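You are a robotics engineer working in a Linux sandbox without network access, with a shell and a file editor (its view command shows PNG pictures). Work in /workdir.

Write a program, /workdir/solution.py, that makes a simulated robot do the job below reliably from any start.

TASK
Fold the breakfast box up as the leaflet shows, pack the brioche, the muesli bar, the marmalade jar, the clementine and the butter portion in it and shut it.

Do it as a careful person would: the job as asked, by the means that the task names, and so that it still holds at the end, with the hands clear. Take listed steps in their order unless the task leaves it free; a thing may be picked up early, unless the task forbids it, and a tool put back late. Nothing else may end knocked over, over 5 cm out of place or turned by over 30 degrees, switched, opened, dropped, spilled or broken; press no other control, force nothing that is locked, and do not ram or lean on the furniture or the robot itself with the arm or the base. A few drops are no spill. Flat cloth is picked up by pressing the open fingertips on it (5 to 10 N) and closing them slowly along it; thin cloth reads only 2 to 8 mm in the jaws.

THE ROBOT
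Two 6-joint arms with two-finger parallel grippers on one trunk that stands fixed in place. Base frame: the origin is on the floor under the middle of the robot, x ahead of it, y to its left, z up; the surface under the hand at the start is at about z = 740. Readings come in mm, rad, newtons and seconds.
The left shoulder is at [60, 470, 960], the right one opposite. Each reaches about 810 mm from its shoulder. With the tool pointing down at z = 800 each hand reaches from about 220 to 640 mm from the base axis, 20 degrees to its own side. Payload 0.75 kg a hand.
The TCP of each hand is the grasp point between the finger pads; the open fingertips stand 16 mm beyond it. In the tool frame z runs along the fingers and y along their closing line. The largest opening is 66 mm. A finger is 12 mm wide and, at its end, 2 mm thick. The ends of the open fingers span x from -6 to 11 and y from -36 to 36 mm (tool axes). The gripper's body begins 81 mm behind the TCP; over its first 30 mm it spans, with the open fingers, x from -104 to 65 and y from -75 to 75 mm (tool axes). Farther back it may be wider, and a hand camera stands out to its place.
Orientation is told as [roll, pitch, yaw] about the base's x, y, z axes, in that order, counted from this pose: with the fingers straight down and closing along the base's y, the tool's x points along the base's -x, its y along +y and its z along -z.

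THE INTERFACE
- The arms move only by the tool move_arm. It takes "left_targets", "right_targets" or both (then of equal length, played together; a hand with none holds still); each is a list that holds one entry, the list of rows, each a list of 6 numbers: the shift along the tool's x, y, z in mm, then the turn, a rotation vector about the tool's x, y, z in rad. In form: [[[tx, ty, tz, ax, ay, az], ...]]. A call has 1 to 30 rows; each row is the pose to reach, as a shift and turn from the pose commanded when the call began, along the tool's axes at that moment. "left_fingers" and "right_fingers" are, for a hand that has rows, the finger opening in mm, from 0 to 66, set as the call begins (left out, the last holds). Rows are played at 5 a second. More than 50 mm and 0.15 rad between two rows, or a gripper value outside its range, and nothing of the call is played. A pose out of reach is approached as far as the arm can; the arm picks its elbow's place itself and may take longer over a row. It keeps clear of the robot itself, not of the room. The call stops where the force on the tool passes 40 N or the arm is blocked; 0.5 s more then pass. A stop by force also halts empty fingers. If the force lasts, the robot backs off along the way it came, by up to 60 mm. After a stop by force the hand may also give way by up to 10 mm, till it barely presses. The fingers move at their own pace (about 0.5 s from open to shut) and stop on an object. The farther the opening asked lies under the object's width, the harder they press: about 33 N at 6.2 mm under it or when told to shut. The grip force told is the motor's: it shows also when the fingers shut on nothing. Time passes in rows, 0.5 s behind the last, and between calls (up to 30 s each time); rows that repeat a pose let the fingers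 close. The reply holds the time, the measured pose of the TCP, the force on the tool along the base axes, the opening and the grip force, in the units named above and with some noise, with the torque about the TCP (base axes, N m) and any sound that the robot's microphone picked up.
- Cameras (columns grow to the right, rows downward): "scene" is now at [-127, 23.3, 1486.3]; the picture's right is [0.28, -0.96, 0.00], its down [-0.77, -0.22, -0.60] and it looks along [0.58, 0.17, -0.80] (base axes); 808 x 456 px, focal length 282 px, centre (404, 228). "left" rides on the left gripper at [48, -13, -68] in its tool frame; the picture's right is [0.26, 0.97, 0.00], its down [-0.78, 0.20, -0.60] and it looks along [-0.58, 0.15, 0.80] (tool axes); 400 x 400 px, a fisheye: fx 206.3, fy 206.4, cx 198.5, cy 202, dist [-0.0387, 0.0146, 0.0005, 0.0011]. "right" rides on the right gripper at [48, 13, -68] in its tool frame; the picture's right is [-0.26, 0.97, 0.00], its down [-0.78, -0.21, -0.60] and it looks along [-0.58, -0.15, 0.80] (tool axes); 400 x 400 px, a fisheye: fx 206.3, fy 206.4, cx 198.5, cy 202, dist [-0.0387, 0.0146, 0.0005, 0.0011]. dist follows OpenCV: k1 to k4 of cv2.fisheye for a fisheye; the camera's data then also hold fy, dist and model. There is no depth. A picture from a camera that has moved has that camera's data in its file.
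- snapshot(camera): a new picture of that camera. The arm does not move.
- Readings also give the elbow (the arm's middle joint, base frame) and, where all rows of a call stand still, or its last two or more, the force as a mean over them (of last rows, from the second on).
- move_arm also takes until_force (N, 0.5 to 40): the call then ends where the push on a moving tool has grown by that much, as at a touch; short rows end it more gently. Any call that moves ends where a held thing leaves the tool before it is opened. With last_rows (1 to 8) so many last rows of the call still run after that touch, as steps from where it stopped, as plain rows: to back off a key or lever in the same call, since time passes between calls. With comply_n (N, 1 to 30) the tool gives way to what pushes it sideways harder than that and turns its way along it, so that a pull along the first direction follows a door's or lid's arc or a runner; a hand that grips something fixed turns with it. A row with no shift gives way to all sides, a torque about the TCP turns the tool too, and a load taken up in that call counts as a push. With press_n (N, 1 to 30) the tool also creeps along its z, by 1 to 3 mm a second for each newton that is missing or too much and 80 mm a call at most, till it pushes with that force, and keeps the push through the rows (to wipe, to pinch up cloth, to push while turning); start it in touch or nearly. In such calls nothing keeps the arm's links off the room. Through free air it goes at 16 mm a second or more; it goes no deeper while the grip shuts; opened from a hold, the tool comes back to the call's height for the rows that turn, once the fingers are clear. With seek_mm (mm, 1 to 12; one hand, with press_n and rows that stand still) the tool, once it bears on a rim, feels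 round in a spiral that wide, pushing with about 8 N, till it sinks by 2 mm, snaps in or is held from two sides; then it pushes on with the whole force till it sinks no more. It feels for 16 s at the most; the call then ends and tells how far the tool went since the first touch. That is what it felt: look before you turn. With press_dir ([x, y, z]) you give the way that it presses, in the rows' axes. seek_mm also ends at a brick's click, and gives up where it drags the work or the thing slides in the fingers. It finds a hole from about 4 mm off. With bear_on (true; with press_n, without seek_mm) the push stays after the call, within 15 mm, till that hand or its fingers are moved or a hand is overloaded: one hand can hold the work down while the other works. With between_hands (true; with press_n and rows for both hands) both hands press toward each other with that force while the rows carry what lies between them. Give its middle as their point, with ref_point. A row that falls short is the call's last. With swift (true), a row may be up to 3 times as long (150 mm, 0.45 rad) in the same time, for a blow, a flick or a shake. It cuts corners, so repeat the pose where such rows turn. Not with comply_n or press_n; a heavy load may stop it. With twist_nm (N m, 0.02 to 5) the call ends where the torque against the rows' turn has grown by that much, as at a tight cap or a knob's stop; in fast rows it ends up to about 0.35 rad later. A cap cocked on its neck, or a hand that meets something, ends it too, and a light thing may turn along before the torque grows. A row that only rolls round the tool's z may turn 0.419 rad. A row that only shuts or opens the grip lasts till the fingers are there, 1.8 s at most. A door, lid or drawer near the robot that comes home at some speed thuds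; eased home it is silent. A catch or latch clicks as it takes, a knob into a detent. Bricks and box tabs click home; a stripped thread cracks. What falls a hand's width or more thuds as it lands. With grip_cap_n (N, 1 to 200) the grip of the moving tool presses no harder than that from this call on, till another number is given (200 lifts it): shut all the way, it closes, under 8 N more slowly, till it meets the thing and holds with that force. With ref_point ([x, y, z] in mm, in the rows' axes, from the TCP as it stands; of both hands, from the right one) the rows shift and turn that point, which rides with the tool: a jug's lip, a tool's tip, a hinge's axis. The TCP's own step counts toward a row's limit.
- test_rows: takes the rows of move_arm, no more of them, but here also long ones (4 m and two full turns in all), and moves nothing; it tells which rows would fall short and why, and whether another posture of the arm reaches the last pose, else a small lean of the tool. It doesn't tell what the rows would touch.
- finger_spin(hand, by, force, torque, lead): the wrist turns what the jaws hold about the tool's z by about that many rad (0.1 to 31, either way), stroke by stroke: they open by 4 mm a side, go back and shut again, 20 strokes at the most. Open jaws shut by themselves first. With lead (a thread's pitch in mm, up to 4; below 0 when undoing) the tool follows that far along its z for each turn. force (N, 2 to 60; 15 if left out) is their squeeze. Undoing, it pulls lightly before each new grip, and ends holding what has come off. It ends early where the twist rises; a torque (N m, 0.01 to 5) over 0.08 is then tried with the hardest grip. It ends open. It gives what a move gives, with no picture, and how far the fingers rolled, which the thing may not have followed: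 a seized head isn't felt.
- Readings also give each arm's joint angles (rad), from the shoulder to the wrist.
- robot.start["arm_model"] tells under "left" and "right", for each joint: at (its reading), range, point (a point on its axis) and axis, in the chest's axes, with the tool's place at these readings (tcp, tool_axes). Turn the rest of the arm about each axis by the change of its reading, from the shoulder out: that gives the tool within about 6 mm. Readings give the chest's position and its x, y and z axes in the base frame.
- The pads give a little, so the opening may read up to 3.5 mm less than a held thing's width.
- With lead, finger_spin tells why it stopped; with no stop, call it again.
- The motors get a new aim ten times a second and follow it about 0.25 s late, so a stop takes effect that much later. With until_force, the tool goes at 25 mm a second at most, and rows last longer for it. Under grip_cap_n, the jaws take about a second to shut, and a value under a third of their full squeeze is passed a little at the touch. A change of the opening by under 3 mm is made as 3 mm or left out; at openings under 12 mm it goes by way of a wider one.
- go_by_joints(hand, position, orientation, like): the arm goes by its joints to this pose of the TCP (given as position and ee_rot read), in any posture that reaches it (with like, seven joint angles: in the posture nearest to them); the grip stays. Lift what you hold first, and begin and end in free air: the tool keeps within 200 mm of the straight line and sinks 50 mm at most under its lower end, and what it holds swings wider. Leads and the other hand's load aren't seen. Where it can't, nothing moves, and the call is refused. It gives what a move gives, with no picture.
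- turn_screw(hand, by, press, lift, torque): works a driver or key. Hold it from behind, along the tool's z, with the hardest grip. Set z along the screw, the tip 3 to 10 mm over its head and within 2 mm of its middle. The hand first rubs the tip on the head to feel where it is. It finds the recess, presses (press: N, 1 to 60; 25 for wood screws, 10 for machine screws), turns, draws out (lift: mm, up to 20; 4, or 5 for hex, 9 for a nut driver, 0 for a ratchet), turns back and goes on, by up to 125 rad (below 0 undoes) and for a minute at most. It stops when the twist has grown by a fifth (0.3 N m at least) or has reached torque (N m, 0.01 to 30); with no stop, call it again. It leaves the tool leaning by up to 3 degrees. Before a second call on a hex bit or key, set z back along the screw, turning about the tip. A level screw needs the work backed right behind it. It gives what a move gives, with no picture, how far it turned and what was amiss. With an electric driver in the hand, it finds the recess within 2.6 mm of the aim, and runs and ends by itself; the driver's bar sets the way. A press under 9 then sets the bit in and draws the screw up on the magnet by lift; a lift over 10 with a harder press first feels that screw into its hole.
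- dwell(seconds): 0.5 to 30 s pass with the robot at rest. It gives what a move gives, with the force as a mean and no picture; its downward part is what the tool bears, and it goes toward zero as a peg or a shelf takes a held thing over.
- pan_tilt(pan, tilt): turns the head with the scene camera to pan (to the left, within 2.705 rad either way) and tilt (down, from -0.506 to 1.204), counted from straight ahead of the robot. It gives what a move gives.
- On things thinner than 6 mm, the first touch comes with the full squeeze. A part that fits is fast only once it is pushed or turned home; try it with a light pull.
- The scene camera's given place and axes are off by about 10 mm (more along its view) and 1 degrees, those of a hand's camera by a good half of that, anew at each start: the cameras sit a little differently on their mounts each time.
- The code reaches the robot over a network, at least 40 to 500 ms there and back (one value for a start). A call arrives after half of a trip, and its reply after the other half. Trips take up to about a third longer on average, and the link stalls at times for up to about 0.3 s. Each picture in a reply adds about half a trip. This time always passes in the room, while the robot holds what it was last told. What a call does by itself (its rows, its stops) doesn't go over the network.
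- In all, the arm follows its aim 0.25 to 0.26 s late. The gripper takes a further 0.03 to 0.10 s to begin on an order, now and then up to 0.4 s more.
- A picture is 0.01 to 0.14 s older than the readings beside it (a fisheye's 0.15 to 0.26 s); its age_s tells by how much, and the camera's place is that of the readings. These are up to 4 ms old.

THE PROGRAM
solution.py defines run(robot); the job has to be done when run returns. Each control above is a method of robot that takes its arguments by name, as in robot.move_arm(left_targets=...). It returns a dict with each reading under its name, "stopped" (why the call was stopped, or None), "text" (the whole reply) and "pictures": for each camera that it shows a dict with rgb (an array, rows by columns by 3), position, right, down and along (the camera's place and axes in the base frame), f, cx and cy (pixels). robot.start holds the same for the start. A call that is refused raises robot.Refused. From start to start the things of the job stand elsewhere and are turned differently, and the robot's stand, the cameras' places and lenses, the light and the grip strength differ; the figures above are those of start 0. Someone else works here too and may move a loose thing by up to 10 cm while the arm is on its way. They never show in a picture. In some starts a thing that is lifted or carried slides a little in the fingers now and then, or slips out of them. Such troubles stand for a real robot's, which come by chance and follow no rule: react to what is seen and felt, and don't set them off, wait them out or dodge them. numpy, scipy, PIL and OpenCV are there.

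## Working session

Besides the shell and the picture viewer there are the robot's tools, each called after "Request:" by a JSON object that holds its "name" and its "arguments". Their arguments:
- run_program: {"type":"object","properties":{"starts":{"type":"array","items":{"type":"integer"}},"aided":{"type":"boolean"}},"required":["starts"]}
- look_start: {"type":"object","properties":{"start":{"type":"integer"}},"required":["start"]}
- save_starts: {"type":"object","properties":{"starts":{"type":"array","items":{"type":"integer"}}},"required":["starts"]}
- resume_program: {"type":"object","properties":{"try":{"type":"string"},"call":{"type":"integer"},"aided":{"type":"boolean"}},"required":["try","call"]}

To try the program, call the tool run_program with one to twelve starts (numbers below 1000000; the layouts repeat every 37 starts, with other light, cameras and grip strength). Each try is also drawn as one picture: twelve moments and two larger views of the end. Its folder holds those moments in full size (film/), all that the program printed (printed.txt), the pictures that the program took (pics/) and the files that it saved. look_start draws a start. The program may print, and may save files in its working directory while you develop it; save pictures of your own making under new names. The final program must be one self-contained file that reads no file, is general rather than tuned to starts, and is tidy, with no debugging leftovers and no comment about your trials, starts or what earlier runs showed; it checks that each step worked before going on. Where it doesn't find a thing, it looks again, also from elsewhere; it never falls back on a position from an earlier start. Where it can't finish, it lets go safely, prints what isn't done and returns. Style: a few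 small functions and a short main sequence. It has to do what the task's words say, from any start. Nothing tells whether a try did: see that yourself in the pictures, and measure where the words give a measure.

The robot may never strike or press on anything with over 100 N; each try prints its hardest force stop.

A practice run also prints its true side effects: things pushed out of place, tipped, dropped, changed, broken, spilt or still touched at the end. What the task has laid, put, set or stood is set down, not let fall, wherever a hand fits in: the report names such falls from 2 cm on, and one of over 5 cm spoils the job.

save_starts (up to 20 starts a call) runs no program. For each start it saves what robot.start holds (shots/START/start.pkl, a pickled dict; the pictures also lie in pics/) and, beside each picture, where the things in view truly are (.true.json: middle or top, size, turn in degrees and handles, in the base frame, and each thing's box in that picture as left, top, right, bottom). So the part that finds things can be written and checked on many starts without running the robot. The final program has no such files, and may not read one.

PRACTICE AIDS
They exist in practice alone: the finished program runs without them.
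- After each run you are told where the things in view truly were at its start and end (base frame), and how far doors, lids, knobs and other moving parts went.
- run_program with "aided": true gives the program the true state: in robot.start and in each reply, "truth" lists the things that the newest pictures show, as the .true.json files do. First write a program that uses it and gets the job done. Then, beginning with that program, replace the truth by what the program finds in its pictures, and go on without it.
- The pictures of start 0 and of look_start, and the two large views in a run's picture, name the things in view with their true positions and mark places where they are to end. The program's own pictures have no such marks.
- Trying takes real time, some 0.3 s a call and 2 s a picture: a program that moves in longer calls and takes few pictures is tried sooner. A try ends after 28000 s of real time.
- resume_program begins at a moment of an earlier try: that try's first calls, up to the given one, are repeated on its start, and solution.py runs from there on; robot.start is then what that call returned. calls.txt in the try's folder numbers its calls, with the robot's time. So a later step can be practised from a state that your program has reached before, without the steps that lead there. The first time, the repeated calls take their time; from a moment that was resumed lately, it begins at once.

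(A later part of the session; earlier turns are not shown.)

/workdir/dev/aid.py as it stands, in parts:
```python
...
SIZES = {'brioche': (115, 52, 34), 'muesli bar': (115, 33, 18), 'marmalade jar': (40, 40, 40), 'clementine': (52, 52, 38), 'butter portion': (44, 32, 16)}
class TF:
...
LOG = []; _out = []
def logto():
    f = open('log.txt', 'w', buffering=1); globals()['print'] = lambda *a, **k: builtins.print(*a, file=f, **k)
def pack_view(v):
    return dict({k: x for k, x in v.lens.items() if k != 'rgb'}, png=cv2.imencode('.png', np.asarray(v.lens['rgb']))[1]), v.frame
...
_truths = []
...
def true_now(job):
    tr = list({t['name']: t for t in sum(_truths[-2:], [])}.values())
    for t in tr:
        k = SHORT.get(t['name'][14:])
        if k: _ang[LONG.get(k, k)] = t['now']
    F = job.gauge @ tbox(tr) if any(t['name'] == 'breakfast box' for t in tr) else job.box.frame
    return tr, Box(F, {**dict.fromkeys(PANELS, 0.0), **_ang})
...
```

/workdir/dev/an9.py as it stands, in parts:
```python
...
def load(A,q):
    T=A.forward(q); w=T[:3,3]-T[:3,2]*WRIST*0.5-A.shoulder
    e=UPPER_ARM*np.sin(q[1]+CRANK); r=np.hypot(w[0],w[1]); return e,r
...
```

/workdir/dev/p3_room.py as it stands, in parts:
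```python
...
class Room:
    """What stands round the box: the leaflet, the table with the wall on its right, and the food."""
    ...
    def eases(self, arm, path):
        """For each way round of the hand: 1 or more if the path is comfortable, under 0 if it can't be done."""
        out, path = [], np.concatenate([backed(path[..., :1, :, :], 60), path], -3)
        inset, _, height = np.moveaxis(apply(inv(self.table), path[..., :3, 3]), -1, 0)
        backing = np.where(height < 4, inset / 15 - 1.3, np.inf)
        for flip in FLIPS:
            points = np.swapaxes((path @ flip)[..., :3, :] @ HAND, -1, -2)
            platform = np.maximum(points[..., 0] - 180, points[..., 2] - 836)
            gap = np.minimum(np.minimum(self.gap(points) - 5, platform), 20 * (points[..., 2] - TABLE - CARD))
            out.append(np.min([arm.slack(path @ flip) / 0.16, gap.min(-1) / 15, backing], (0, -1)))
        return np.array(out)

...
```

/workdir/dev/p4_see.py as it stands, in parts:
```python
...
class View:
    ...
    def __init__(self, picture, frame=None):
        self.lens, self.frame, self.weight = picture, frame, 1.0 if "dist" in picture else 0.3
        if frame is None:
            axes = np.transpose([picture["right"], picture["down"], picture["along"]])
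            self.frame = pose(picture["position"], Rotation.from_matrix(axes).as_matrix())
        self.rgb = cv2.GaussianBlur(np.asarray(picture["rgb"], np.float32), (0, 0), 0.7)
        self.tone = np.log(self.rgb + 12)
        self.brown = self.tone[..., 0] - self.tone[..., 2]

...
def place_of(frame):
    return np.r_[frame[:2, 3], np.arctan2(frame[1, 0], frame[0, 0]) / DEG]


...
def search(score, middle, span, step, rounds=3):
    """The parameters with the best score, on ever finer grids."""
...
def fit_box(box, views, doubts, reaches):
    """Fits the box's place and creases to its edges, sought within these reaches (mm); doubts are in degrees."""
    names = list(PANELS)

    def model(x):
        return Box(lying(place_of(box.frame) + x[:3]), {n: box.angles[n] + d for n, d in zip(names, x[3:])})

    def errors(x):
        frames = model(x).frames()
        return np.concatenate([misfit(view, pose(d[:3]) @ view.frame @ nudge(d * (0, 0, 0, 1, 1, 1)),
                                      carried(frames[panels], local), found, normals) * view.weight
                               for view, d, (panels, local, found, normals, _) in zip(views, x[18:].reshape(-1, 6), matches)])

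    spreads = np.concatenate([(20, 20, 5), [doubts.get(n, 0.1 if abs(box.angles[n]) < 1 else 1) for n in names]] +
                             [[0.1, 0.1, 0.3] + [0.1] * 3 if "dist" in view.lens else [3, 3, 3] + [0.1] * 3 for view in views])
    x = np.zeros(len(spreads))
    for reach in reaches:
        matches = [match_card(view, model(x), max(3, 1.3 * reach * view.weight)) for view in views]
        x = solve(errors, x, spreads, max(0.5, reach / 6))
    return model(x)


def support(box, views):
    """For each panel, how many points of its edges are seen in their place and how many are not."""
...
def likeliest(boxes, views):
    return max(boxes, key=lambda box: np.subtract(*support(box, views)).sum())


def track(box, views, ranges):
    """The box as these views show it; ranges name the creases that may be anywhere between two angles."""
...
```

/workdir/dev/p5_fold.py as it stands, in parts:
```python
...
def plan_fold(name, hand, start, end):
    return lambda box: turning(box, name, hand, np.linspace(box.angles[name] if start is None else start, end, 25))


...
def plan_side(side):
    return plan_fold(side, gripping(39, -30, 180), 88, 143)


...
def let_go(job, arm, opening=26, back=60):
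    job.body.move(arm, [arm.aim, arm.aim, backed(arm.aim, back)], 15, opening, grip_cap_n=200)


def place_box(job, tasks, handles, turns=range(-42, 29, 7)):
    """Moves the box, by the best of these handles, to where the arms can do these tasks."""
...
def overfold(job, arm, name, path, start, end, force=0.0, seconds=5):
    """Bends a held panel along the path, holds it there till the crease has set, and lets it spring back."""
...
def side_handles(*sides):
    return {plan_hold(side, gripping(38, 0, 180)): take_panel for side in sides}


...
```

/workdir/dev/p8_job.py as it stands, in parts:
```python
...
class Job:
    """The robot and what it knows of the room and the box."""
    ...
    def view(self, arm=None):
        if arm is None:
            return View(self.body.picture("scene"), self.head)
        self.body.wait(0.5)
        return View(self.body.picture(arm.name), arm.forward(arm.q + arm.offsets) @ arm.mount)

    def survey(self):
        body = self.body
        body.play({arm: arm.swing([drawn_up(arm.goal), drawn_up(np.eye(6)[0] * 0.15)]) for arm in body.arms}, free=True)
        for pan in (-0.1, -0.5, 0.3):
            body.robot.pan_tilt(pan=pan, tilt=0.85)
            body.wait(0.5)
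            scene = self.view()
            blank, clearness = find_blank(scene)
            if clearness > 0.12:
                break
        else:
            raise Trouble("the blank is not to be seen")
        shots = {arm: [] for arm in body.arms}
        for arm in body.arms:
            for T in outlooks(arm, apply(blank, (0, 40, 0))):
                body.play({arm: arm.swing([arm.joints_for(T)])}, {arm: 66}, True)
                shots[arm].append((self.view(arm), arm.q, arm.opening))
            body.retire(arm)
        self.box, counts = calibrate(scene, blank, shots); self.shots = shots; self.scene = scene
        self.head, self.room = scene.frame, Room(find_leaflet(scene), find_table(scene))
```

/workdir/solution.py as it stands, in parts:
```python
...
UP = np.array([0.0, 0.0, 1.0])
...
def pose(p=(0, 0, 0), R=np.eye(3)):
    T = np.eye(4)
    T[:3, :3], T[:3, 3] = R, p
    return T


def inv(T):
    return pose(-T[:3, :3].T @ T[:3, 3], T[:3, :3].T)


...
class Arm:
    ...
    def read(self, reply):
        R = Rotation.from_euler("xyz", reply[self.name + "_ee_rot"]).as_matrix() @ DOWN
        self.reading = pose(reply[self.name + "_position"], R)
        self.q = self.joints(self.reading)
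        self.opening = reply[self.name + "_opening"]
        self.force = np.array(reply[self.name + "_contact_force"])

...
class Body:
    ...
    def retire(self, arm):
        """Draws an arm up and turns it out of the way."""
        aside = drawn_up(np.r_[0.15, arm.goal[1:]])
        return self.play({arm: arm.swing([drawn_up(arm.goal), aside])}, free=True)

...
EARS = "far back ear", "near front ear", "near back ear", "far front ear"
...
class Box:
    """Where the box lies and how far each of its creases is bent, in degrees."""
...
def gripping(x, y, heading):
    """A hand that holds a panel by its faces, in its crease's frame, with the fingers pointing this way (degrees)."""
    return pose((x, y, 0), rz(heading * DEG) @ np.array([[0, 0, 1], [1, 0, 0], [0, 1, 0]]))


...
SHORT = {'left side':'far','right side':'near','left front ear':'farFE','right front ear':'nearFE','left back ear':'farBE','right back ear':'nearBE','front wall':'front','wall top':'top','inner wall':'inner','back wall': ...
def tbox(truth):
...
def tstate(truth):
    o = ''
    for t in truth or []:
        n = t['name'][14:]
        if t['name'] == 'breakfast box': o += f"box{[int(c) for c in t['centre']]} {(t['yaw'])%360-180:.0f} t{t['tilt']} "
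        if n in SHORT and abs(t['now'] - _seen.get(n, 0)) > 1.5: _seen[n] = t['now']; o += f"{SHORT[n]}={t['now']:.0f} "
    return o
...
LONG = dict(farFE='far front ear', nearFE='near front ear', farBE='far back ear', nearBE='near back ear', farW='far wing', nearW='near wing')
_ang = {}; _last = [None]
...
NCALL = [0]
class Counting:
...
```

```bash
cd /workdir && cat dev/p5_fold.py
```

```text
# ---------------------------------------------------------------- plans: paths of a hand, given the box

def outward(name):
    """The signs of x and y in the part of the blank where this panel's crease lies."""
    return np.sign(PANELS[name][1])


def turning(box, name, hand, angles):
    return np.array([box.crease(name) @ bent(a) @ hand for a in angles])


def joined(*plans):
    return lambda box: np.concatenate([plan(box) for plan in plans])


def plan_slide(box):
    return np.array([box.frame @ pose((0, -70, CARD), DOWN)])


def plan_lift_ear(ear):
    """One fingertip stands at the ear's crease, the other takes its end by the edge, and the hand rolls."""
    x, y = outward(ear)
    return lambda box: turning(box, ear, across((28, -25 * x * y, 0.5), 3), range(0, 53, 4))


def plan_raise_side(ear):
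    """The lifted ear, taken across its width, is the lever that raises its side wall."""
    side, (x, y) = PANELS[ear][0], outward(ear)

    def plan(box):
        middle = apply(bent(box.angles[side]), (29.4, 0, 10))[0]
        return turning(box, side, across((middle, 123 * x * y, 5.5)), range(0, 57, 4))
    return plan


def plan_fold(name, hand, start, end):
    return lambda box: turning(box, name, hand, np.linspace(box.angles[name] if start is None else start, end, 25))


def plan_hold(name, hand):
    return lambda box: turning(box, name, hand, [box.angles[name]])


def plan_side(side):
    return plan_fold(side, gripping(39, -30, 180), 88, 143)


def plan_ear(ear):
    x, y = outward(ear)
    return plan_fold(ear, gripping(34, -40 * x * y, 90 * x * y), None, 150)


# ---------------------------------------------------------------- handling the box

def arrive(job, arm, plan, opening, back=60, flip=None, look=True):
    """Brings a hand before the start of a plan, looks at the box from there and gives the path as it then is."""
    if flip is None:
        flip = FLIPS[np.argmax(job.room.eases(arm, plan(job.box)))]
    job.body.travel(arm, backed(plan(job.box)[0] @ flip, back), opening)
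    if look:
        job.look(arm)
    return plan(job.box) @ flip


def take_panel(job, arm, plan, flip=None):
    """Grips a panel by its faces at the start of a plan and gives the path."""
    for _ in range(3):
        path = arrive(job, arm, plan, 32, flip=flip)
        job.body.move(arm, [backed(path[0], 30), path[0]], 12)
        job.body.grip(arm, 0, rows=1)
        if 1.0 < arm.opening < 14:
            return path
        let_go(job, arm)
    raise Trouble("the fingers find no card")


def let_go(job, arm, opening=26, back=60):
    job.body.move(arm, [arm.aim, arm.aim, backed(arm.aim, back)], 15, opening, grip_cap_n=200)


def place_box(job, tasks, handles, turns=range(-42, 29, 7)):
    """Moves the box, by the best of these handles, to where the arms can do these tasks."""
    body, room, arm = job.body, job.room, job.body.right
    for _ in range(3):
        eases = [room.ease(arm, plan(job.box)) for plan in handles]
        plans = [plan for plan, ease in zip(handles, eases) if ease >= min(0.2, max(eases))]
        goal = room.best_frame(job.box, tasks + [(arm, *plans)], turns)
        if np.allclose(goal, job.box.frame):
            return
        way = np.array([blend(job.box.frame, goal, t) for t in np.linspace(0, 1, 12)]) @ inv(job.box.frame)
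        eases = [room.eases(arm, way @ plan(job.box)[0]) for plan in plans]
        best = np.argmax([min(e.max(), 1) for e in eases])
        hand = handles[plans[best]](job, arm, plans[best], FLIPS[np.argmax(eases[best])])[0]
        lift, force = (0, -8 * UP) if plans[best] is plan_slide else (2, 0 * UP)
        body.move(arm, [(raised(blend(job.box.frame, goal, t) @ inv(job.box.frame) @ hand, lift), force)
                        for t in np.linspace(0, 1, 6)], 10)
        job.box.frame = goal
        let_go(job, arm, min(66, arm.opening + 22))
        job.look(arm)


def press_blank(job, arm, plan, flip):
    path = arrive(job, arm, plan, 50, flip=flip)
    job.body.move(arm, [backed(path[0], 15), path[0]], 10)
    return path


def lift_ear(job, ear):
    body, arm = job.body, job.body.right
    for attempt in range(5):
        path = arrive(job, arm, plan_lift_ear(ear), 66)
        crease = job.box.crease(ear)
        landing = pose(crease[:3, 0] * 3) @ path[0]
        body.move(arm, [raised(landing, 10)], free=True)
        body.move(arm, [landing, (landing, -4 * UP)], 4)
        path = raised(path, np.clip(arm.tip[2, 3] - landing[2, 3], -3, 4))
        press = -(13 + attempt % 2 * 3) * UP
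        rocking = [pose(-crease[:3, 0]) @ turn(path[0, :3, 3], crease[:3, 1], -a * DEG) @ path[0] for a in np.linspace(0.5, 3, 9)]
        body.move(arm, [(rocking[0], press)], 4)
        body.move(arm, [(T, press) for T in rocking], 4, 30, grip_cap_n=5); rp(body, 'pinch', arm)
        body.move(arm, [(T, press * min(1, 1.6 - i / 10)) for i, T in enumerate(path[1:])], 4); rp(body, 'roll', arm)
        job.box.angles[ear] = 24 if arm.opening > 40 else 3
        body.wait(2)
        body.move(arm, [raised(path[-1], z) for z in (6, 8, 10)] + [raised(path[-5], 60)], 15, 66, grip_cap_n=200)
        job.look(arm)
        if job.box.angles[ear] > 16:
            return
    raise Trouble(f"the {ear} doesn't come off the table")


def take_ear(job, arm, plan, flip=None):
    """Grips a lifted ear across its width at the start of a plan and gives the path."""
    for _ in range(3):
        path = arrive(job, arm, plan, 66, 70, flip)
        job.body.move(arm, [backed(path[0], 45), path[0]], 10)
        job.body.grip(arm, 30, 14, rows=4)
        if arm.opening > 36:
            return path
        let_go(job, arm, 66)
    raise Trouble("the fingers find no ear")


def overfold(job, arm, name, path, start, end, force=0.0, seconds=5):
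    """Bends a held panel along the path, holds it there till the crease has set, and lets it spring back."""
    normals = turning(job.box, name, np.eye(4), np.linspace(start, end, len(path)))[:, :3, 2]
    forces = force * np.clip(np.linspace(-1.5, 1, len(path)), 0, 1)[:, None] * normals
    job.body.move(arm, list(zip(path, forces)), 10)
    rp(job.body, 'over', arm); job.body.wait(seconds)
    job.box.angles[name] = rest = 0.62 * (end - 9)
    job.body.move(arm, list(path[max(0, round((rest - start) / (end - start) * (len(path) - 1))):][::-1]), 10)


def raise_side(job, ear):
    body, arm, side = job.body, job.body.right, PANELS[ear][0]
    for _ in range(4):
        path = take_ear(job, arm, plan_raise_side(ear))
        body.move(arm, [(T, -3 * UP) for T in path], 6)
        body.wait(3)
        job.box.angles[side] = 0.62 * (job.box.angles[side] + 47)
        away = plan_raise_side(ear)(job.box.folded({side: 0}))[-1] @ pose((0, 0, -3))
        away = pose(away[:3, 3] + 2 * UP, path[-1, :3, :3])
        body.move(arm, [away] * 4 + [backed(away, 45), backed(path[4], 80)], 12, 66, grip_cap_n=200)
        job.look(arm)
        if job.box.angles[side] > 42:
            break
    path = arrive(job, arm, plan_side(side), 44)
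    start = pose(job.box.crease(side)[:3, :3] @ (28, 0, -15)) @ path[0]
    body.move(arm, [backed(start, 40), start], 12)
    body.move(arm, [blend(start, path[0], t) for t in np.linspace(0, 1, 7)], 12, 0, grip_cap_n=10)
    body.grip(arm, 0, rows=1); rp(body, 'shut', arm)
    overfold(job, arm, side, path, 88, 143, 13)
    let_go(job, arm)
    job.look(arm)


def side_handles(*sides):
    return {plan_hold(side, gripping(38, 0, 180)): take_panel for side in sides}


def raise_sides(job):
    room, arm = job.room, job.body.right
    plans = {plan_lift_ear(ear): ear for ear in EARS}
    place_box(job, [(arm, *plans)], {plan_slide: press_blank}, place_of(job.box.frame)[2:])
    for turn_of_second in (False, True):
        ear = plans[room.easiest(job.box, arm, *plans)]
        side = PANELS[ear][0]
        lift_ear(job, ear)
        place_box(job, [(arm, plan_side(side))], {plan_raise_side(ear): take_ear})
        raise_side(job, ear)
        if not turn_of_second:
            plans = {joined(plan_lift_ear(ear), plan_raise_side(ear), plan_side(PANELS[ear][0])): ear
                     for ear in EARS if PANELS[ear][0] != side}
            place_box(job, [(arm, *plans)], side_handles(side))


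def plan_pin(box):
    """The left fingertips come down on the end of the blank."""
    return np.array([box.crease("front") @ across((100, 0, z), 48) @ pose(R=rz(90 * DEG)) for z in (15, 5)])


def fold_ears(job):
    body, left, right = job.body, job.body.left, job.body.right
    place_box(job, [(left, plan_pin)] + [(right, plan_ear(ear)) for ear in EARS], side_handles("near", "far"))
    body.retire(right)
    pin = arrive(job, left, plan_pin, 50, 40, look=False)
    body.move(left, [*pin, (pin[1], -7 * UP)], 10)
    for ear in EARS:
        path = take_panel(job, right, plan_ear(ear))
        overfold(job, right, ear, path, job.box.angles[ear], 150, seconds=4)
        let_go(job, right)
    let_go(job, left, 50, 90)
    body.retire(left)
    job.look(right)
```

```bash
cd /workdir && cat dev/p6_front.py dev/p7_lid.py dev/dbg.py dev/aid.py dev/e45.py
```

```text
# ---------------------------------------------------------------- the front wall

def rocked(box, angle):
    """The box with its front lifted, while the end of its lid stays on the table."""
    return Box(box.frame @ turn(np.array([0, -388, 0]), (1, 0, 0), angle * DEG), box.angles)


def ploughing(box, angle):
    """The left hand and its force where one fingertip has turned the inner wall this far from flat."""
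    over = max(0, angle - 90)
    if over:
        p = (-3, 0, 58) + apply(bent(90 + over / 2), (6.9, 0, 0)) + apply(bent(angle), (37, 0, -1.5))
        force = (-np.interp(over, (0, 18, 90, 126), (2.5, 5, 3, 1.5)), 0, -np.interp(over, (0, 60, 126), (0, 5, 8)))
    else:
        p, force = apply(bent(angle), (103, 0, -1.5)), 2.5 * bent(max(angle, 45))[:3, 2]
    lean = np.interp(angle, (24, 90, 180, 216), (46, 42, 18, 4))
    hand = across(p + (0, 50, 0), lean, -np.interp(lean, (0, 15, 30, 45), (38, 33, 22, 5)))
    crease = box.crease("front")
    return crease @ hand @ pose((0, 31 * (angle > 80), 0)), crease[:3, :3] @ force


def plan_plough(box):
    return np.array([ploughing(box, angle)[0] for angle in range(24, 217, 6)])


def plan_steady(box):
    """The right hand rocks the box by its near side, sets it down and holds that side upright."""
    return np.array([rocked(box, rock).crease("near") @ bent(lean) @ gripping(38, 65, 195)
                     for rock, lean in ((0, box.angles["near"]), (8, 72), (1, 76), (0, 91))])


def plan_press(box):
    """The right fingertips come down on the ridge of the doubled wall."""
    return np.array([box.crease("front") @ across((-6, -75, z), -5) @ pose(R=rz(90 * DEG)) for z in (80, 63)])


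def roll_front(job):
    """Raises the front wall, rolls the inner wall over the ears and takes both between the left fingers."""
    body, left, right = job.body, job.body.left, job.body.right
    steady = take_panel(job, right, plan_steady)
    body.move(right, steady[1:2], 10)
    flip = FLIPS[np.argmax(job.room.eases(left, plan_plough(job.box)))]
    body.move(left, arrive(job, left, plan_plough, 0, 50, flip, look=False)[:1], 10)
    body.move(right, steady[2:3], 6)
    for angles, opening in ((range(24, 79, 6), 0), (range(84, 217, 6), 62)):
        pushes = [(T @ flip, force) for T, force in (ploughing(job.box, a) for a in angles)]
        holds = [(steady[3], -7 * UP - force * (1, 1, 0)) for _, force in pushes]
        body.together({left: pushes, right: holds}, 5, {left: opening}); rp(body, 'roll', left)
    R = job.box.crease("front")[:3, :3]
    body.move(left, [(pose(R @ (3, 0, -1) * t) @ pushes[-1][0], R @ (-2, 0, -12)) for t in np.linspace(0, 1, 9)],
              fingers=0, grip_cap_n=7); rp(body, 'closing', left)
    return flip


def latch_front(job, flip):
    body, left, right = job.body, job.body.left, job.body.right
    let_go(job, right)
    path = take_panel(job, right, plan_fold("far", gripping(38, -10, 180), None, 96))
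    body.move(right, [(T, -6 * UP) for T in path[4::4]]); rp(body, 'far', left)
    hold = job.box.crease("front") @ across((-3.5, 50, 24), 2, -38) @ flip
    for cap in (10, 14, 20, 200):
        body.move(left, [(blend(left.aim, hold, 0.5), -4 * UP)] * 6, 5, 0, grip_cap_n=cap); rp(body, cap, left)
    body.move(right, turning(job.box, "far", inv(job.box.crease("far") @ bent(96)) @ path[-1], (90, 84)))
    let_go(job, right)
    path = arrive(job, right, plan_press, 9, 25)
    body.move(right, path[:1], 5, free=True)
    push = job.box.crease("front")[:3, :3] @ (-0.05, 0, -1)
    body.move(right, [path[1], (path[1], 15 * push)], 4); rp(body, 'press', right)
    body.grip(left, 0, 5, 6); rp(body, 'soft', left)
    body.move(right, [(path[1], force * push) for force in np.linspace(18, 30, 10)]); rp(body, 30, right)
    ridge = pose(left.tip[:3, 3] * (1, 1, 0) + (0, 0, TABLE + 65), hold[:3, :3])
    body.move(left, [raised(ridge, -40)] * 3 + [raised(ridge, 15)], 10, 20, grip_cap_n=200); rp(body, 'out', left)
    body.grip(left, 0)
    body.move(left, [ridge] + [(ridge, -18 * UP)] * 20, 5); rp(body, 'both', left)
    body.together({left: [ridge, backed(ridge, 60)], right: [path[1], backed(path[1], 60)]}, 15)
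    job.box.angles.update({"front": 90, "top": 84, "inner": 96, "far": 89, "near": 89, "far front ear": 90, "near front ear": 90})
    body.retire(left)
    job.look(right)


def fold_front(job):
    left, right = job.body.left, job.body.right
    place_box(job, [(left, plan_plough), (right, plan_steady), (right, plan_press)], side_handles("far", "near"))
    latch_front(job, roll_front(job))


# ---------------------------------------------------------------- the back wall and the lid

def plan_hold_front(y, heading):
    return plan_hold("front", pose((0, 0, 3.5)) @ gripping(30, y, heading))


def plan_tip_back(box):
    """The tray is tipped onto its back wall, which the table keeps flat."""
    crease, hand = box.crease("back"), plan_hold_front(0, 180)(box)[0]
    return np.array([crease @ bent(-a) @ inv(crease) @ hand for a in np.linspace(0, 92, 20)])


def plan_wing(wing, heading=105):
    x = outward(wing)[0]
    return plan_fold(wing, gripping(37, -54 * x, heading * x), None, 172)


def plan_flap(box):
    """The lid is lowered while its flap is bent, so that the hand can follow."""
    stages = np.linspace((box.angles["back"], box.angles["flap"]), (28, 135), 25)
    return np.array([box.folded({"back": back}).crease("flap") @ bent(a) @ gripping(30, 0, 160) for back, a in stages])


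FRONT_HANDLES = {plan_hold_front(0, heading): take_panel for heading in (180, 205)}
FRONT_HOLDS = [plan_hold_front(20, heading) for heading in (205, 218)]


def raise_back(job):
    body, arm = job.body, job.body.right
    tasks = [(arm, plan) for plan in (plan_wing("far wing"), plan_wing("near wing"), plan_flap)]
    tasks = [(arm, lambda box, plan=plan: plan(box.folded({"back": 30}))) for arm, plan in tasks]
    place_box(job, [(body.left, *FRONT_HOLDS), (arm, plan_tip_back)] + tasks, FRONT_HANDLES)
    path = take_panel(job, arm, plan_tip_back)
    body.move(arm, [(T, -UP * max(0, i - 13)) for i, T in enumerate(path)], 20); rp(body, 'tipped', arm)
    body.wait(15)
    body.move(arm, list(path[::-1]), 20)
    job.box.angles["back"] = 30
    let_go(job, arm, 40)
    job.look(arm)


def hold_front(job):
    left = job.body.left
    job.body.retire(job.body.right)
    hold = take_panel(job, left, job.room.easiest(job.box, left, *FRONT_HOLDS))[0]
    job.body.move(left, [(hold, -8 * UP)])


def fold_lid_edges(job):
    body, left, right = job.body, job.body.left, job.body.right
    hold_front(job)
    for name, seconds, rest, back in (("far wing", 8, 89, 13), ("near wing", 8, 89, 13), ("flap", 5, 79, 14)):
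        plans = [plan_flap] if name == "flap" else [plan_wing(name, heading) for heading in (105, 98)]
        path = take_panel(job, right, job.room.easiest(job.box, right, *plans))
        body.move(right, list(path), 20); rp(body, 'over', right)
        body.wait(seconds)
        body.move(right, list(path[back:][::-1]), 20)
        job.box.angles[name] = rest
        let_go(job, right)
        job.look(right)
    let_go(job, left, 40)
    body.retire(left)


def pushing_lid(box, angle):
    """The right hand and its force where it has turned the lid this far from flat."""
    back, reach = min(angle, 90), np.interp(angle, (30, 90, 110, 125, 150), (150, 110, 60, 60, 120))
    p = apply(bent(back), (58, 0, 0)) + apply(bent(angle), (reach, 0, -1.5))
    force = np.interp(angle, (30, 90, 110), (0, 2, 4)) * bent(angle)[:3, 2]
    crease = box.crease("back")
    return crease @ across(p, np.interp(angle, (30, 90, 150), (82, 45, 0))), crease[:3, :3] @ force


def plan_shut(box):
    return np.array([pushing_lid(box, angle)[0] for angle in range(25, 181, 5)])


def plan_tuck(box):
    """The left fingertips stop the tray, rise before the flap, push it in and go down with it."""
    return np.array([box.crease("front") @ across((x, 0, z), 58) @ pose(R=rz(90 * DEG))
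                     for x, z in ((4, 45), (30, 55), (30, 118), (-29, 114), (-18, 74))])


def shut_lid(job):
    body, left, right = job.body, job.body.left, job.body.right
    body.retire(right)
    tuck = arrive(job, left, plan_tuck, 20)
    body.move(left, tuck[:1], 10)
    flip = FLIPS[np.argmax(job.room.eases(right, plan_shut(job.box)))]
    arrive(job, right, plan_shut, 0, flip=flip, look=False)

    def pushes(*angles):
        return [(T @ flip, force) for T, force in (pushing_lid(job.box, angle) for angle in angles)]
    body.move(right, pushes(*range(25, 154, 4)), 12); rp(body, 'pushed', right); job.look(left)
    body.move(left, tuck[1:4], 8); rp(body, 'tuck', left)
    body.together({left: tuck[4:], right: pushes(167)}, 4); rp(body, 'down', left)
    body.move(left, [backed(tuck[4], 60)], 10)
    home = pushes(180)[0][0]
    body.move(right, pushes(172, 177) + [(home, -8 * UP)] * 8, 4); rp(body, 'home', right)
    body.move(right, [home, raised(home, 80)], 10)
    job.box.angles.update(back=90, lid=91, flap=89)
    job.look(left)

# ---- debugging aids
import pickle, json
np.set_printoptions(suppress=True, precision=1, linewidth=200)
SHORT = {'left side':'far','right side':'near','left front ear':'farFE','right front ear':'nearFE','left back ear':'farBE','right back ear':'nearBE','front wall':'front','wall top':'top','inner wall':'inner','back wall':'back','lid':'lid','left lid wing':'farW','right lid wing':'nearW','lid flap':'flap'}
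def tbox(truth):
    t = [t for t in truth if t['name'] == 'breakfast box'][0]
    B = pose((t['centre'][0], t['centre'][1], 740), rz((t['yaw'] - 180) * DEG))
    H = {SHORT[x['name'][14:]]: x for x in truth if x['name'][14:] in SHORT}
    P = [((0, 0), t['centre'])] + [(FLAT[k], x['centre']) for k, x in H.items() if k in FLAT and x['centre'][2] < 746]
    if len(P) > 2:
        f = lambda d: np.r_[np.concatenate([(apply(B @ pose((d[0], d[1], 0), rz(d[2] * DEG)), (*p, 0)) - c)[:2] for p, c in P]), d[2]]
        d = least_squares(f, np.zeros(3), loss='cauchy').x
        B = B @ pose((d[0], d[1], 0), rz(d[2] * DEG))
    return B
FLAT = dict(far=(130.5, 0), near=(-130.5, 0), front=(0, 125.6), back=(0, -125.6), lid=(0, -246.1), flap=(0, -362.7))
def tang(b, k): return ([t['now'] for t in b.reply['truth'] if SHORT.get(t['name'][14:]) == k] + [np.nan])[0]
_seen = {}
def tstate(truth):
    o = ''
    for t in truth or []:
        n = t['name'][14:]
        if t['name'] == 'breakfast box': o += f"box{[int(c) for c in t['centre']]} {(t['yaw'])%360-180:.0f} t{t['tilt']} "
        if n in SHORT and abs(t['now'] - _seen.get(n, 0)) > 1.5: _seen[n] = t['now']; o += f"{SHORT[n]}={t['now']:.0f} "
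    return o
def say(b, tag, arm, B):
    r = b.reply; x = [l for l in r['text'].split('\n') if not l.startswith(('left_', 'right_', 'chest', 'head', 'time_s', 'left joints', 'right joints', 'stops so'))]
    print(f"{tag:8s} tip{apply(inv(B), arm.tip[:3, 3])} aim{apply(inv(B), arm.aim[:3, 3])} F{(B[:3,:3].T @ arm.force).round(0)} o{arm.opening} g{r[arm.name + '_finger_force']} | {tstate(r.get('truth'))}", *x)
def felt(a):
    e = a.joints(a.told) - a.q - a.lead(a.goal); w = 1 / np.array([3, 20, 10, 4, 4, 4])
    A = np.array([a.strain_for(a.q, f) for f in np.eye(3)]).T
    return np.linalg.lstsq(A * w[:, None], e * w, rcond=None)[0]
OFFS = {12: ([-33.8, -2.0, -6.0, 65.3, 43.7, -36.2], [-6.7, -14.1, 17.2, 44.0, -31.2, -35.6]), 26: ([11.8,12.7,-10.5,-54.2,12.2,-47.0], [-7.0,1.6,-10.9,19.2,18.9,-8.0])}
def setup(robot, n):
    b = Body(Counting(robot)); b.left.offsets, b.right.offsets = np.array(OFFS[n]) / 1000
    return b, b.left, b.right
_play = Body.play
def _play2(self, *a, **k):
    ok = _play(self, *a, **k)
    if not ok: print('  !!', *[l[:160] for l in self.reply['text'].split('\n') if 'reach' in l or 'stopped' in l])
    return ok
Body.play = _play2
LONG = dict(farFE='far front ear', nearFE='near front ear', farBE='far back ear', nearBE='near back ear', farW='far wing', nearW='near wing')
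_ang = {}; _last = [None]
def truebox(b, look=None):
    tr = b.robot.snapshot(camera=look)['truth'] if look else b.reply['truth']
    _last[0] = tr
    for t in tr:
        k = SHORT.get(t['name'][14:])
        if k: _ang[LONG.get(k, k)] = t['now']
    return Box(tbox(tr), {**dict.fromkeys(PANELS, 0.0), **_ang})
def rp(b, tag, arm):
    e = arm.tip[:3, 3] - arm.aim[:3, 3]
    snd = [l for l in b.reply['text'].split('\n') if 'heard' in l]
    print(tag, f"e{e.round().astype(int)} F{arm.force.round().astype(int)} o{arm.opening:.0f}", tstate(b.reply.get('truth')), *snd)
NCALL = [0]
class Counting:
    def __init__(s, r): s.r = r
    def __getattr__(s, k):
        v = getattr(s.r, k)
        if k in ('start', 'Refused'): return v
        NCALL[0] += 1; return v

import time
SIZES = {'brioche': (115, 52, 34), 'muesli bar': (115, 33, 18), 'marmalade jar': (40, 40, 40), 'clementine': (52, 52, 38), 'butter portion': (44, 32, 16)}
class TF:
    def __init__(s, t): s.frame, s.size = pose(t['centre'], rz(t['yaw'] * DEG)), np.array(SIZES[t['name']], float)
_best = Room.best_frame
def _best2(self, box, tasks, turns):
    t = time.time(); F = _best(self, box, tasks, turns); B = Box(F, box.angles)
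    print('frame', place_of(F).round(), 'foot %.1f' % self.footing(box, F[None])[0], [float(round(max(self.ease(a, p(B)) for p in ps), 1)) for a, *ps in tasks], '%.0fs' % (time.time() - t))
    return F
Room.best_frame = _best2
def adopt(arm, T, force):
    T = T @ max(FLIPS, key=lambda f: (T @ f)[:3, 0] @ arm.tip[:3, 0])
    q = arm.joints_for(T); arm.rows([(q, arm.strain_for(q, force))]); return T
import builtins, traceback, copy
LOG = []; _out = []
def logto():
    f = open('log.txt', 'w', buffering=1); globals()['print'] = lambda *a, **k: builtins.print(*a, file=f, **k)
def pack_view(v):
    return dict({k: x for k, x in v.lens.items() if k != 'rgb'}, png=cv2.imencode('.png', np.asarray(v.lens['rgb']))[1]), v.frame
def unpack_view(p): return View(dict(p[0], rgb=cv2.imdecode(p[0]['png'], 1)), p[1])
_truths = []
def _picture(self, camera):
    r = self.robot.snapshot(camera=camera); _truths.append(r.get('truth') or []); return r['pictures'][camera]
Body.picture = _picture
def true_now(job):
    tr = list({t['name']: t for t in sum(_truths[-2:], [])}.values())
    for t in tr:
        k = SHORT.get(t['name'][14:])
        if k: _ang[LONG.get(k, k)] = t['now']
    F = job.gauge @ tbox(tr) if any(t['name'] == 'breakfast box' for t in tr) else job.box.frame
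    return tr, Box(F, {**dict.fromkeys(PANELS, 0.0), **_ang})
def aided_look(job, arm, *a, **k):
    views = [job.view(arm), job.view()]; tr, box = true_now(job)
    LOG.append(dict(n=NCALL[0], arm=arm.name, views=[pack_view(v) for v in views], pred=(job.box.frame, dict(job.box.angles)), true=(box.frame, dict(box.angles)), truth=tr))
    job.box = box; print('  look', NCALL[0], tstate(tr))
def save_state(job):
    pickle.dump(dict(log=LOG, cal=[(a.offsets, a.mount) for a in job.body.arms], head=job.head, room=(job.room.leaflet, job.room.table), gauge=job.gauge,
                     survey=[pack_view(job.scene)] + [pack_view(s[0]) for a in job.shots for s in job.shots[a]], qs=[s[1:] for a in job.shots for s in job.shots[a]], truth0=job.truth0), open('log.pkl', 'wb'))
Job.look = aided_look
def run(robot):
    logto(); job = Job(Counting(robot)); job.survey()
    job.truth0 = tr = list({t['name']: t for t in sum(_truths, [])}.values())
    job.gauge = job.box.frame @ inv(tbox(tr)); job.room.food = {t['name']: TF(t) for t in tr if t['name'] in SIZES}
    print('cal', place_of(job.box.frame) - place_of(tbox(tr)), *[(a.offsets * 1000).round() for a in job.body.arms], place_of(job.room.leaflet), place_of(job.room.table))
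    try:
        for step in (raise_sides, fold_ears, fold_front, raise_back, fold_lid_edges, shut_lid):
            print('==', step.__name__, NCALL[0]); step(job)
    except Exception:
        print(traceback.format_exc())
    save_state(job)
```

```bash
cd /workdir && cat dev/off.py dev/t_track.py dev/mont.py && ls runs | tail -8 && ls runs/089_start7 && tail -30 runs/089_start7/log.txt
```

```text
import sys
exec(open('solution.py').read())
s = pickle.load(open('shots/26/start.pkl', 'rb')); L, R = Arm('left', s), Arm('right', s)
class F: pass
def mkroom(leaf, edge, foody):
    room = Room(pose((leaf, -300, 740)), pose((edge, min(-700, foody - 800), 740)))
    f = F(); f.frame, f.size = pose((420, foody + 30, 760)), np.array([400, 60, 40.]); room.food['x'] = f
    return room
ROOMS = [(690, 225, 100), (545, 225, 0), (600, 225, -40), (720, 280, -100)]
B0 = pose((400, -230, 740), rz(-10 * DEG))
exec(open(sys.argv[1]).read()) if len(sys.argv) > 1 else exec(sys.stdin.read())
import os
E=[]
for r in os.environ['RUNS'].split():
    d=pickle.load(open(f'runs/{r}/log.pkl','rb')); prev=dict.fromkeys(PANELS,0); t0=time.time()
    for e in d['log']:
        views=[unpack_view(p) for p in e['views']]; pred=Box(*e['pred']); true=Box(*e['true'])
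        vis={LONG.get(SHORT[t['name'][14:]],SHORT[t['name'][14:]]) for t in e['truth'] if t['name'][14:] in SHORT}
        ranges={n:(min(prev[n],a)-5,a+12) for n,a in pred.angles.items() if abs(a-prev[n])>8 and n not in('top','inner','front')}
        ranges.update({n:(-12,35) for n in EARS if PANELS[n][0] in ranges})
        pred.angles.update({n:true.angles[n] for n in ('front','top','inner')}); pred.angles.update({n:87 for n in EARS if true.angles[n]>70 and pred.angles[n]<40})
        if 40<true.angles['front']<80 or (prev['back']<5 and e['n']>335): break
        b=track(pred,views,ranges); prev=true.angles; s,m=support(b,views)
        dp=place_of(b.frame)-place_of(true.frame); da={n:(round(b.angles[n]),round(true.angles[n])) for n in vis if abs(b.angles[n]-true.angles[n])>2.5}; E.append(np.r_[dp,s.sum(),m.sum()])
        if da or (abs(dp)>(4,4,1)).any(): print(r[-2:],e['n'],dp,da,int(s.sum()),int(m.sum()))
    print(r,'%.0fs'%(time.time()-t0))
print(len(E),np.median(np.abs(E),0),np.min(E,0),np.max(E,0))
import sys,glob
from PIL import Image, ImageDraw
# usage: mont.py out cols size files...
out,cols,size=sys.argv[1],int(sys.argv[2]),int(sys.argv[3]); fs=sys.argv[4:]
ims=[]
for f in fs:
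    im=Image.open(f).convert('RGB')
    if im.size==(400,400): im=im.rotate(180)
    im=im.resize((size,int(size*im.size[1]/im.size[0])),Image.LANCZOS); ImageDraw.Draw(im).text((3,3),f.split('/')[-1],fill=(255,255,0)); ims.append(im)
h=max(i.size[1] for i in ims); rows=(len(ims)+cols-1)//cols
M=Image.new('RGB',(cols*size,rows*h))
for i,im in enumerate(ims): M.paste(im,((i%cols)*size,(i//cols)*h))
M.save(out)
088_start7
089_start11
089_start16
089_start22
089_start26
089_start29
089_start7
090_start7
calls.txt
film
film.png
log.pkl
log.txt
pics
printed.txt
solution.py
out e[ 1  0 -1] F[ 1  0 -5] o20 box[429, -161, 741] -24 t0 top=95 inner=65 
both e[-1  3 -2] F[  6 -10  16] o0 box[429, -161, 741] -24 t0 top=97 inner=42 
  look 292 box[428, -162, 742] -24 t0 farFE=86 top=57 far=86 front=52 nearFE=86 near=86 
== raise_back 292
frame [ 380. -180.   21.] foot 0.0 [-0.0, 0.2, -1.1, 2.4, 2.8, 0.5] 0s
  !! right hand out of reach, approached as far as the arm can: row 5 (row 5: joint 2, 5 at its end (1 is at the shoulder); short by 9.0 mm and 0.017 rad)
  look 297 box[428, -162, 742] -24 t0 
  !! right hand out of reach, approached as far as the arm can: row 1 (row 1: joint 2, 5 at its end (1 is at the shoulder); short by 7.0 mm and 0.0 rad)
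  !! right hand out of reach, approached as far as the arm can: row 20 (row 20: joint 2, 5 at its end (1 is at the shoulder); short by 34.0 mm and 0.052 rad)
  look 304 box[428, -162, 742] -24 t0 
  !! right hand out of reach, approached as far as the arm can: row 7 (row 7: joint 2 at its end (1 is at the shoulder); short by 5.0 mm and 0.017 rad)
  !! right hand out of reach, approached as far as the arm can: row 4 (row 4: joint 2, 5 at its end (1 is at the shoulder); short by 11.0 mm and 0.017 rad)
  !! right hand out of reach, approached as far as the arm can: row 21 (row 21: joint 2, 5 at its end (1 is at the shoulder); short by 5.0 mm and 0.017 rad)
  look 311 box[428, -162, 742] -24 t0 front=50 
  !! right hand out of reach, approached as far as the arm can: row 8 (row 8: joint 2 at its end (1 is at the shoulder); short by 5.0 mm and 0.017 rad)
  !! right hand out of reach, approached as far as the arm can: row 3 (row 3: joint 2 at its end (1 is at the shoulder); short by 4.0 mm and 0.017 rad)
Traceback (most recent call last):
  File "solution.py", line 1247, in run
    print('==', step.__name__, NCALL[0]); step(job)
                                          ~~~~^^^^^
  File "solution.py", line 1021, in raise_back
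    place_box(job, [(body.left, *FRONT_HOLDS), (arm, plan_tip_back)] + tasks, FRONT_HANDLES)
    ~~~~~~~~~^^^^^^^^^^^^^^^^^^^^^^^^^^^^^^^^^^^^^^^^^^^^^^^^^^^^^^^^^^^^^^^^^^^^^^^^^^^^^^^
  File "solution.py", line 781, in place_box
    hand = handles[plans[best]](job, arm, plans[best], FLIPS[np.argmax(eases[best])])[0]
           ~~~~~~~~~~~~~~~~~~~~^^^^^^^^^^^^^^^^^^^^^^^^^^^^^^^^^^^^^^^^^^^^^^^^^^^^^^
  File "solution.py", line 762, in take_panel
    raise Trouble("the fingers find no card")
<run_path>.Trouble: the fingers find no card
```

```bash
cd /workdir && python - <<'E'
import re
def sub(f, a, b, n=1):
    s = open(f).read(); assert a in s, (f, a); open(f, 'w').write(s.replace(a, b) if n == 0 else s.replace(a, b, n))
sub('dev/p3_room.py', "backing = np.where(height < 4, inset / 15 - 1.3, np.inf)", "backing = np.minimum(np.where(height < 4, inset / 15 - 1.3, np.inf), (path[..., 0, 3] - 250) / 25)")
sub('dev/p3_room.py', "points[..., 0] - 180, points[..., 2] - 836", "points[..., 0] - 190, points[..., 2] - 850")
sub('dev/p4_see.py', "1.0 if \"dist\" in picture else 0.3", "1.0 if \"dist\" in picture else 0.5")
sub('dev/p4_see.py', "max(3, 1.3 * reach * view.weight)", "max(3, 1.3 * reach * view.weight ** 2)")
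sub('dev/p4_see.py', '''    return max(boxes, key=lambda box: np.subtract(*support(box, views)).sum())
''', '''    """The first of these boxes, unless another fits the views clearly better."""
    return max(boxes, key=lambda box: np.subtract(*support(box, views)).sum() + 4 * (box is boxes[0]))
''')
sub('dev/p8_job.py', '''    def survey(self):''', '''    def look(self, arm, ranges={}):
        self.box = track(self.box, [self.view(arm), self.view()], ranges)

    def survey(self):''')
f='dev/p5_fold.py'
sub(f, '''        job.look(arm)
        if job.box.angles[ear] > 16''', '''        job.look(arm, {ear: (0, 45)})
        if job.box.angles[ear] > 16''')
sub(f, '''        job.look(arm)
        if job.box.angles[side] > 42''', '''        job.look(arm, {side: (0, 70), ear: (-10, 45)})
        if job.box.angles[side] > 42''')
sub(f, '''def plan_side(side):
    return plan_fold(side, gripping(39, -30, 180), 88, 143)
''', '''def plan_side(side):
    """The box is lifted on the way, so that the bent ear can pass the panel under it."""
    lifts = [pose(UP * z) for z in np.interp(np.linspace(88, 143, 25), (92, 120, 133, 143), (0, 16, 16, 0))]
    return lambda box: lifts @ plan_fold(side, gripping(39, -30, 180), 88, 143)(box)
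''')
sub(f, '''    overfold(job, arm, side, path, 88, 143, 13)
    let_go(job, arm)
    job.look(arm)
''', '''    overfold(job, arm, side, path, 88, 143, 13)
    let_go(job, arm)
    job.look(arm, {side: (40, 100), ear: (-10, 45)})
''')
sub(f, '''    body.retire(left)
    job.look(right)
''', '''    body.retire(left)
    job.look(right, dict.fromkeys(EARS, (60, 110)))
''')
sub('dev/p7_lid.py', '''    let_go(job, arm, 40)
    job.look(arm)
''', '''    let_go(job, arm, 40)
    job.look(arm, {"back": (0, 60)})
''')
sub('dev/p7_lid.py', '''        job.look(right)
''', '''        job.look(right, {"back": (10, 60), name: (40, 110)})
''')
s = open('dev/aid.py').read()
s = s[:s.index('def aided_look')] + '''_look = Job.look; _view = Job.view; _views = []
def _view2(self, *a, **k):
    v = _view(self, *a, **k); _views.append(v); del _views[:-2]; return v
Job.view = _view2
AIDED = [False]
def _look2(job, arm, *a, **k):
    pred = (job.box.frame, dict(job.box.angles)); _look(job, arm, *a, **k)
    if not _truths[-1]: return print('  look', NCALL[0], place_of(job.box.frame), {n: round(x) for n, x in job.box.angles.items() if abs(x - pred[1][n]) > 2})
    tr, box = true_now(job); vis = {LONG.get(SHORT[t['name'][14:]], SHORT[t['name'][14:]]) for t in tr if t['name'][14:] in SHORT}
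    LOG.append(dict(n=NCALL[0], arm=arm.name, views=[pack_view(v) for v in _views], pred=pred, args=a, true=(box.frame, dict(box.angles)), got=(job.box.frame, dict(job.box.angles)), truth=tr))
    dp = place_of(job.box.frame) - place_of(box.frame); da = {n: (round(job.box.angles[n]), round(box.angles[n])) for n in vis if abs(job.box.angles[n] - box.angles[n]) > 3}
    print('  look', NCALL[0], tstate(tr), *(['ERR', dp, da] if da or (abs(dp) > (3, 3, 1)).any() else []))
    if AIDED[0]: job.box = box
Job.look = _look2
MARKS = {}
def mark(job, name):
    print('==', name, NCALL[0], 't=%.0f' % job.body.reply['time_s'])
    MARKS[name] = copy.deepcopy(dict(n=NCALL[0], arms=[vars(a) for a in job.body.arms], box=(job.box.frame, job.box.angles), head=job.head, gauge=job.gauge, ang=_ang,
                       room=(job.room.leaflet, job.room.table), food={k: (f.frame, f.size) for k, f in job.room.food.items()}))
def restore(robot, blob):
    import base64; s = pickle.loads(base64.b64decode(blob)); job = Job(Counting(robot)); NCALL[0] = s['n']
    for a, v in zip(job.body.arms, s['arms']): vars(a).update(v); a.read(robot.start)
    job.box, job.head, job.gauge, job.room = Box(*s['box']), s['head'], s['gauge'], Room(*s['room']); _ang.update(s['ang'])
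    for k, (F, size) in s['food'].items(): f = job.room.food[k] = TF(dict(centre=(0, 0, 0), yaw=0, name=k)); f.frame = F
    return job
def begin(robot):
    logto()
    if 'STATE' in globals(): return restore(robot, STATE)
    job = Job(Counting(robot)); job.survey(); job.gauge = np.eye(4)
    job.truth0 = tr = list({t['name']: t for t in sum(_truths, [])}.values())
    if tr:
        job.gauge = job.box.frame @ inv(tbox(tr)); job.room.food = job.room.food or {t['name']: TF(t) for t in tr if t['name'] in SIZES}
        print('cal', place_of(job.box.frame) - place_of(tbox(tr)), *[(a.offsets * 1000).round() for a in job.body.arms], place_of(job.room.leaflet), place_of(job.room.table))
    return job
def steps(job, *ss):
    try:
        for step in ss: mark(job, step.__name__); step(job)
        mark(job, 'end')
    except Exception:
        print(traceback.format_exc()[-700:])
    d = dict(log=LOG, marks=MARKS, cal=[(a.offsets, a.mount) for a in job.body.arms], head=job.head, room=(job.room.leaflet, job.room.table), gauge=job.gauge)
    if hasattr(job, 'shots'): d.update(survey=[pack_view(job.scene)] + [pack_view(s[0]) for a in job.shots for s in job.shots[a]], qs=[s[1:] for a in job.shots for s in job.shots[a]], truth0=job.truth0)
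    pickle.dump(d, open('log.pkl', 'wb'))
'''
open('dev/aid.py', 'w').write(s)
E
cat > res <<'E'
#!/usr/bin/env python
import sys, pickle, base64, subprocess
run, name, *scripts = sys.argv[1:]
s = pickle.load(open(f'/workdir/runs/{run}/log.pkl', 'rb'))['marks'][name]
subprocess.run(['/workdir/mk', *scripts])
open('/workdir/solution.py', 'a').write('\nSTATE = %r\n' % base64.b64encode(pickle.dumps(s)))
print('resume', run, 'call', s['n'])
E
chmod +x res
cat > dev/sub.py <<'E'
def sub(f, a, b, n=1):
    f = '/workdir/dev/' + f; s = open(f).read(); assert a in s, (f, a); open(f, 'w').write(s.replace(a, b) if n == 0 else s.replace(a, b, n))
def swap(f, name, new):
    """Replaces a top-level function or class."""
    import re
    f = '/workdir/dev/' + f; s = open(f).read(); m = re.search(r'^(def|class) %s\b.*?(?=^\S|\Z)' % name, s[:], re.S | re.M)
    i = m.start(); j = re.compile(r'^\S', re.M).search(s, s.index('\n', i)); j = j.start() if j else len(s)
    open(f, 'w').write(s[:i] + (new.strip('\n') + ('\n\n\n' if j < len(s) else '\n') if new else '') + s[j:])
E
cat > dev/e46.py <<'E'
def run(robot):
    job = begin(robot)
    def place_front(job):
        left, right = job.body.left, job.body.right
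        place_box(job, [(left, plan_plough), (right, plan_steady), (right, plan_press)], side_handles("far", "near"))
    steps(job, raise_sides, fold_ears, place_front)
E
./mk dev/e46.py && python -c "import ast;ast.parse(open('solution.py').read())"
```

```text
(no output)
```

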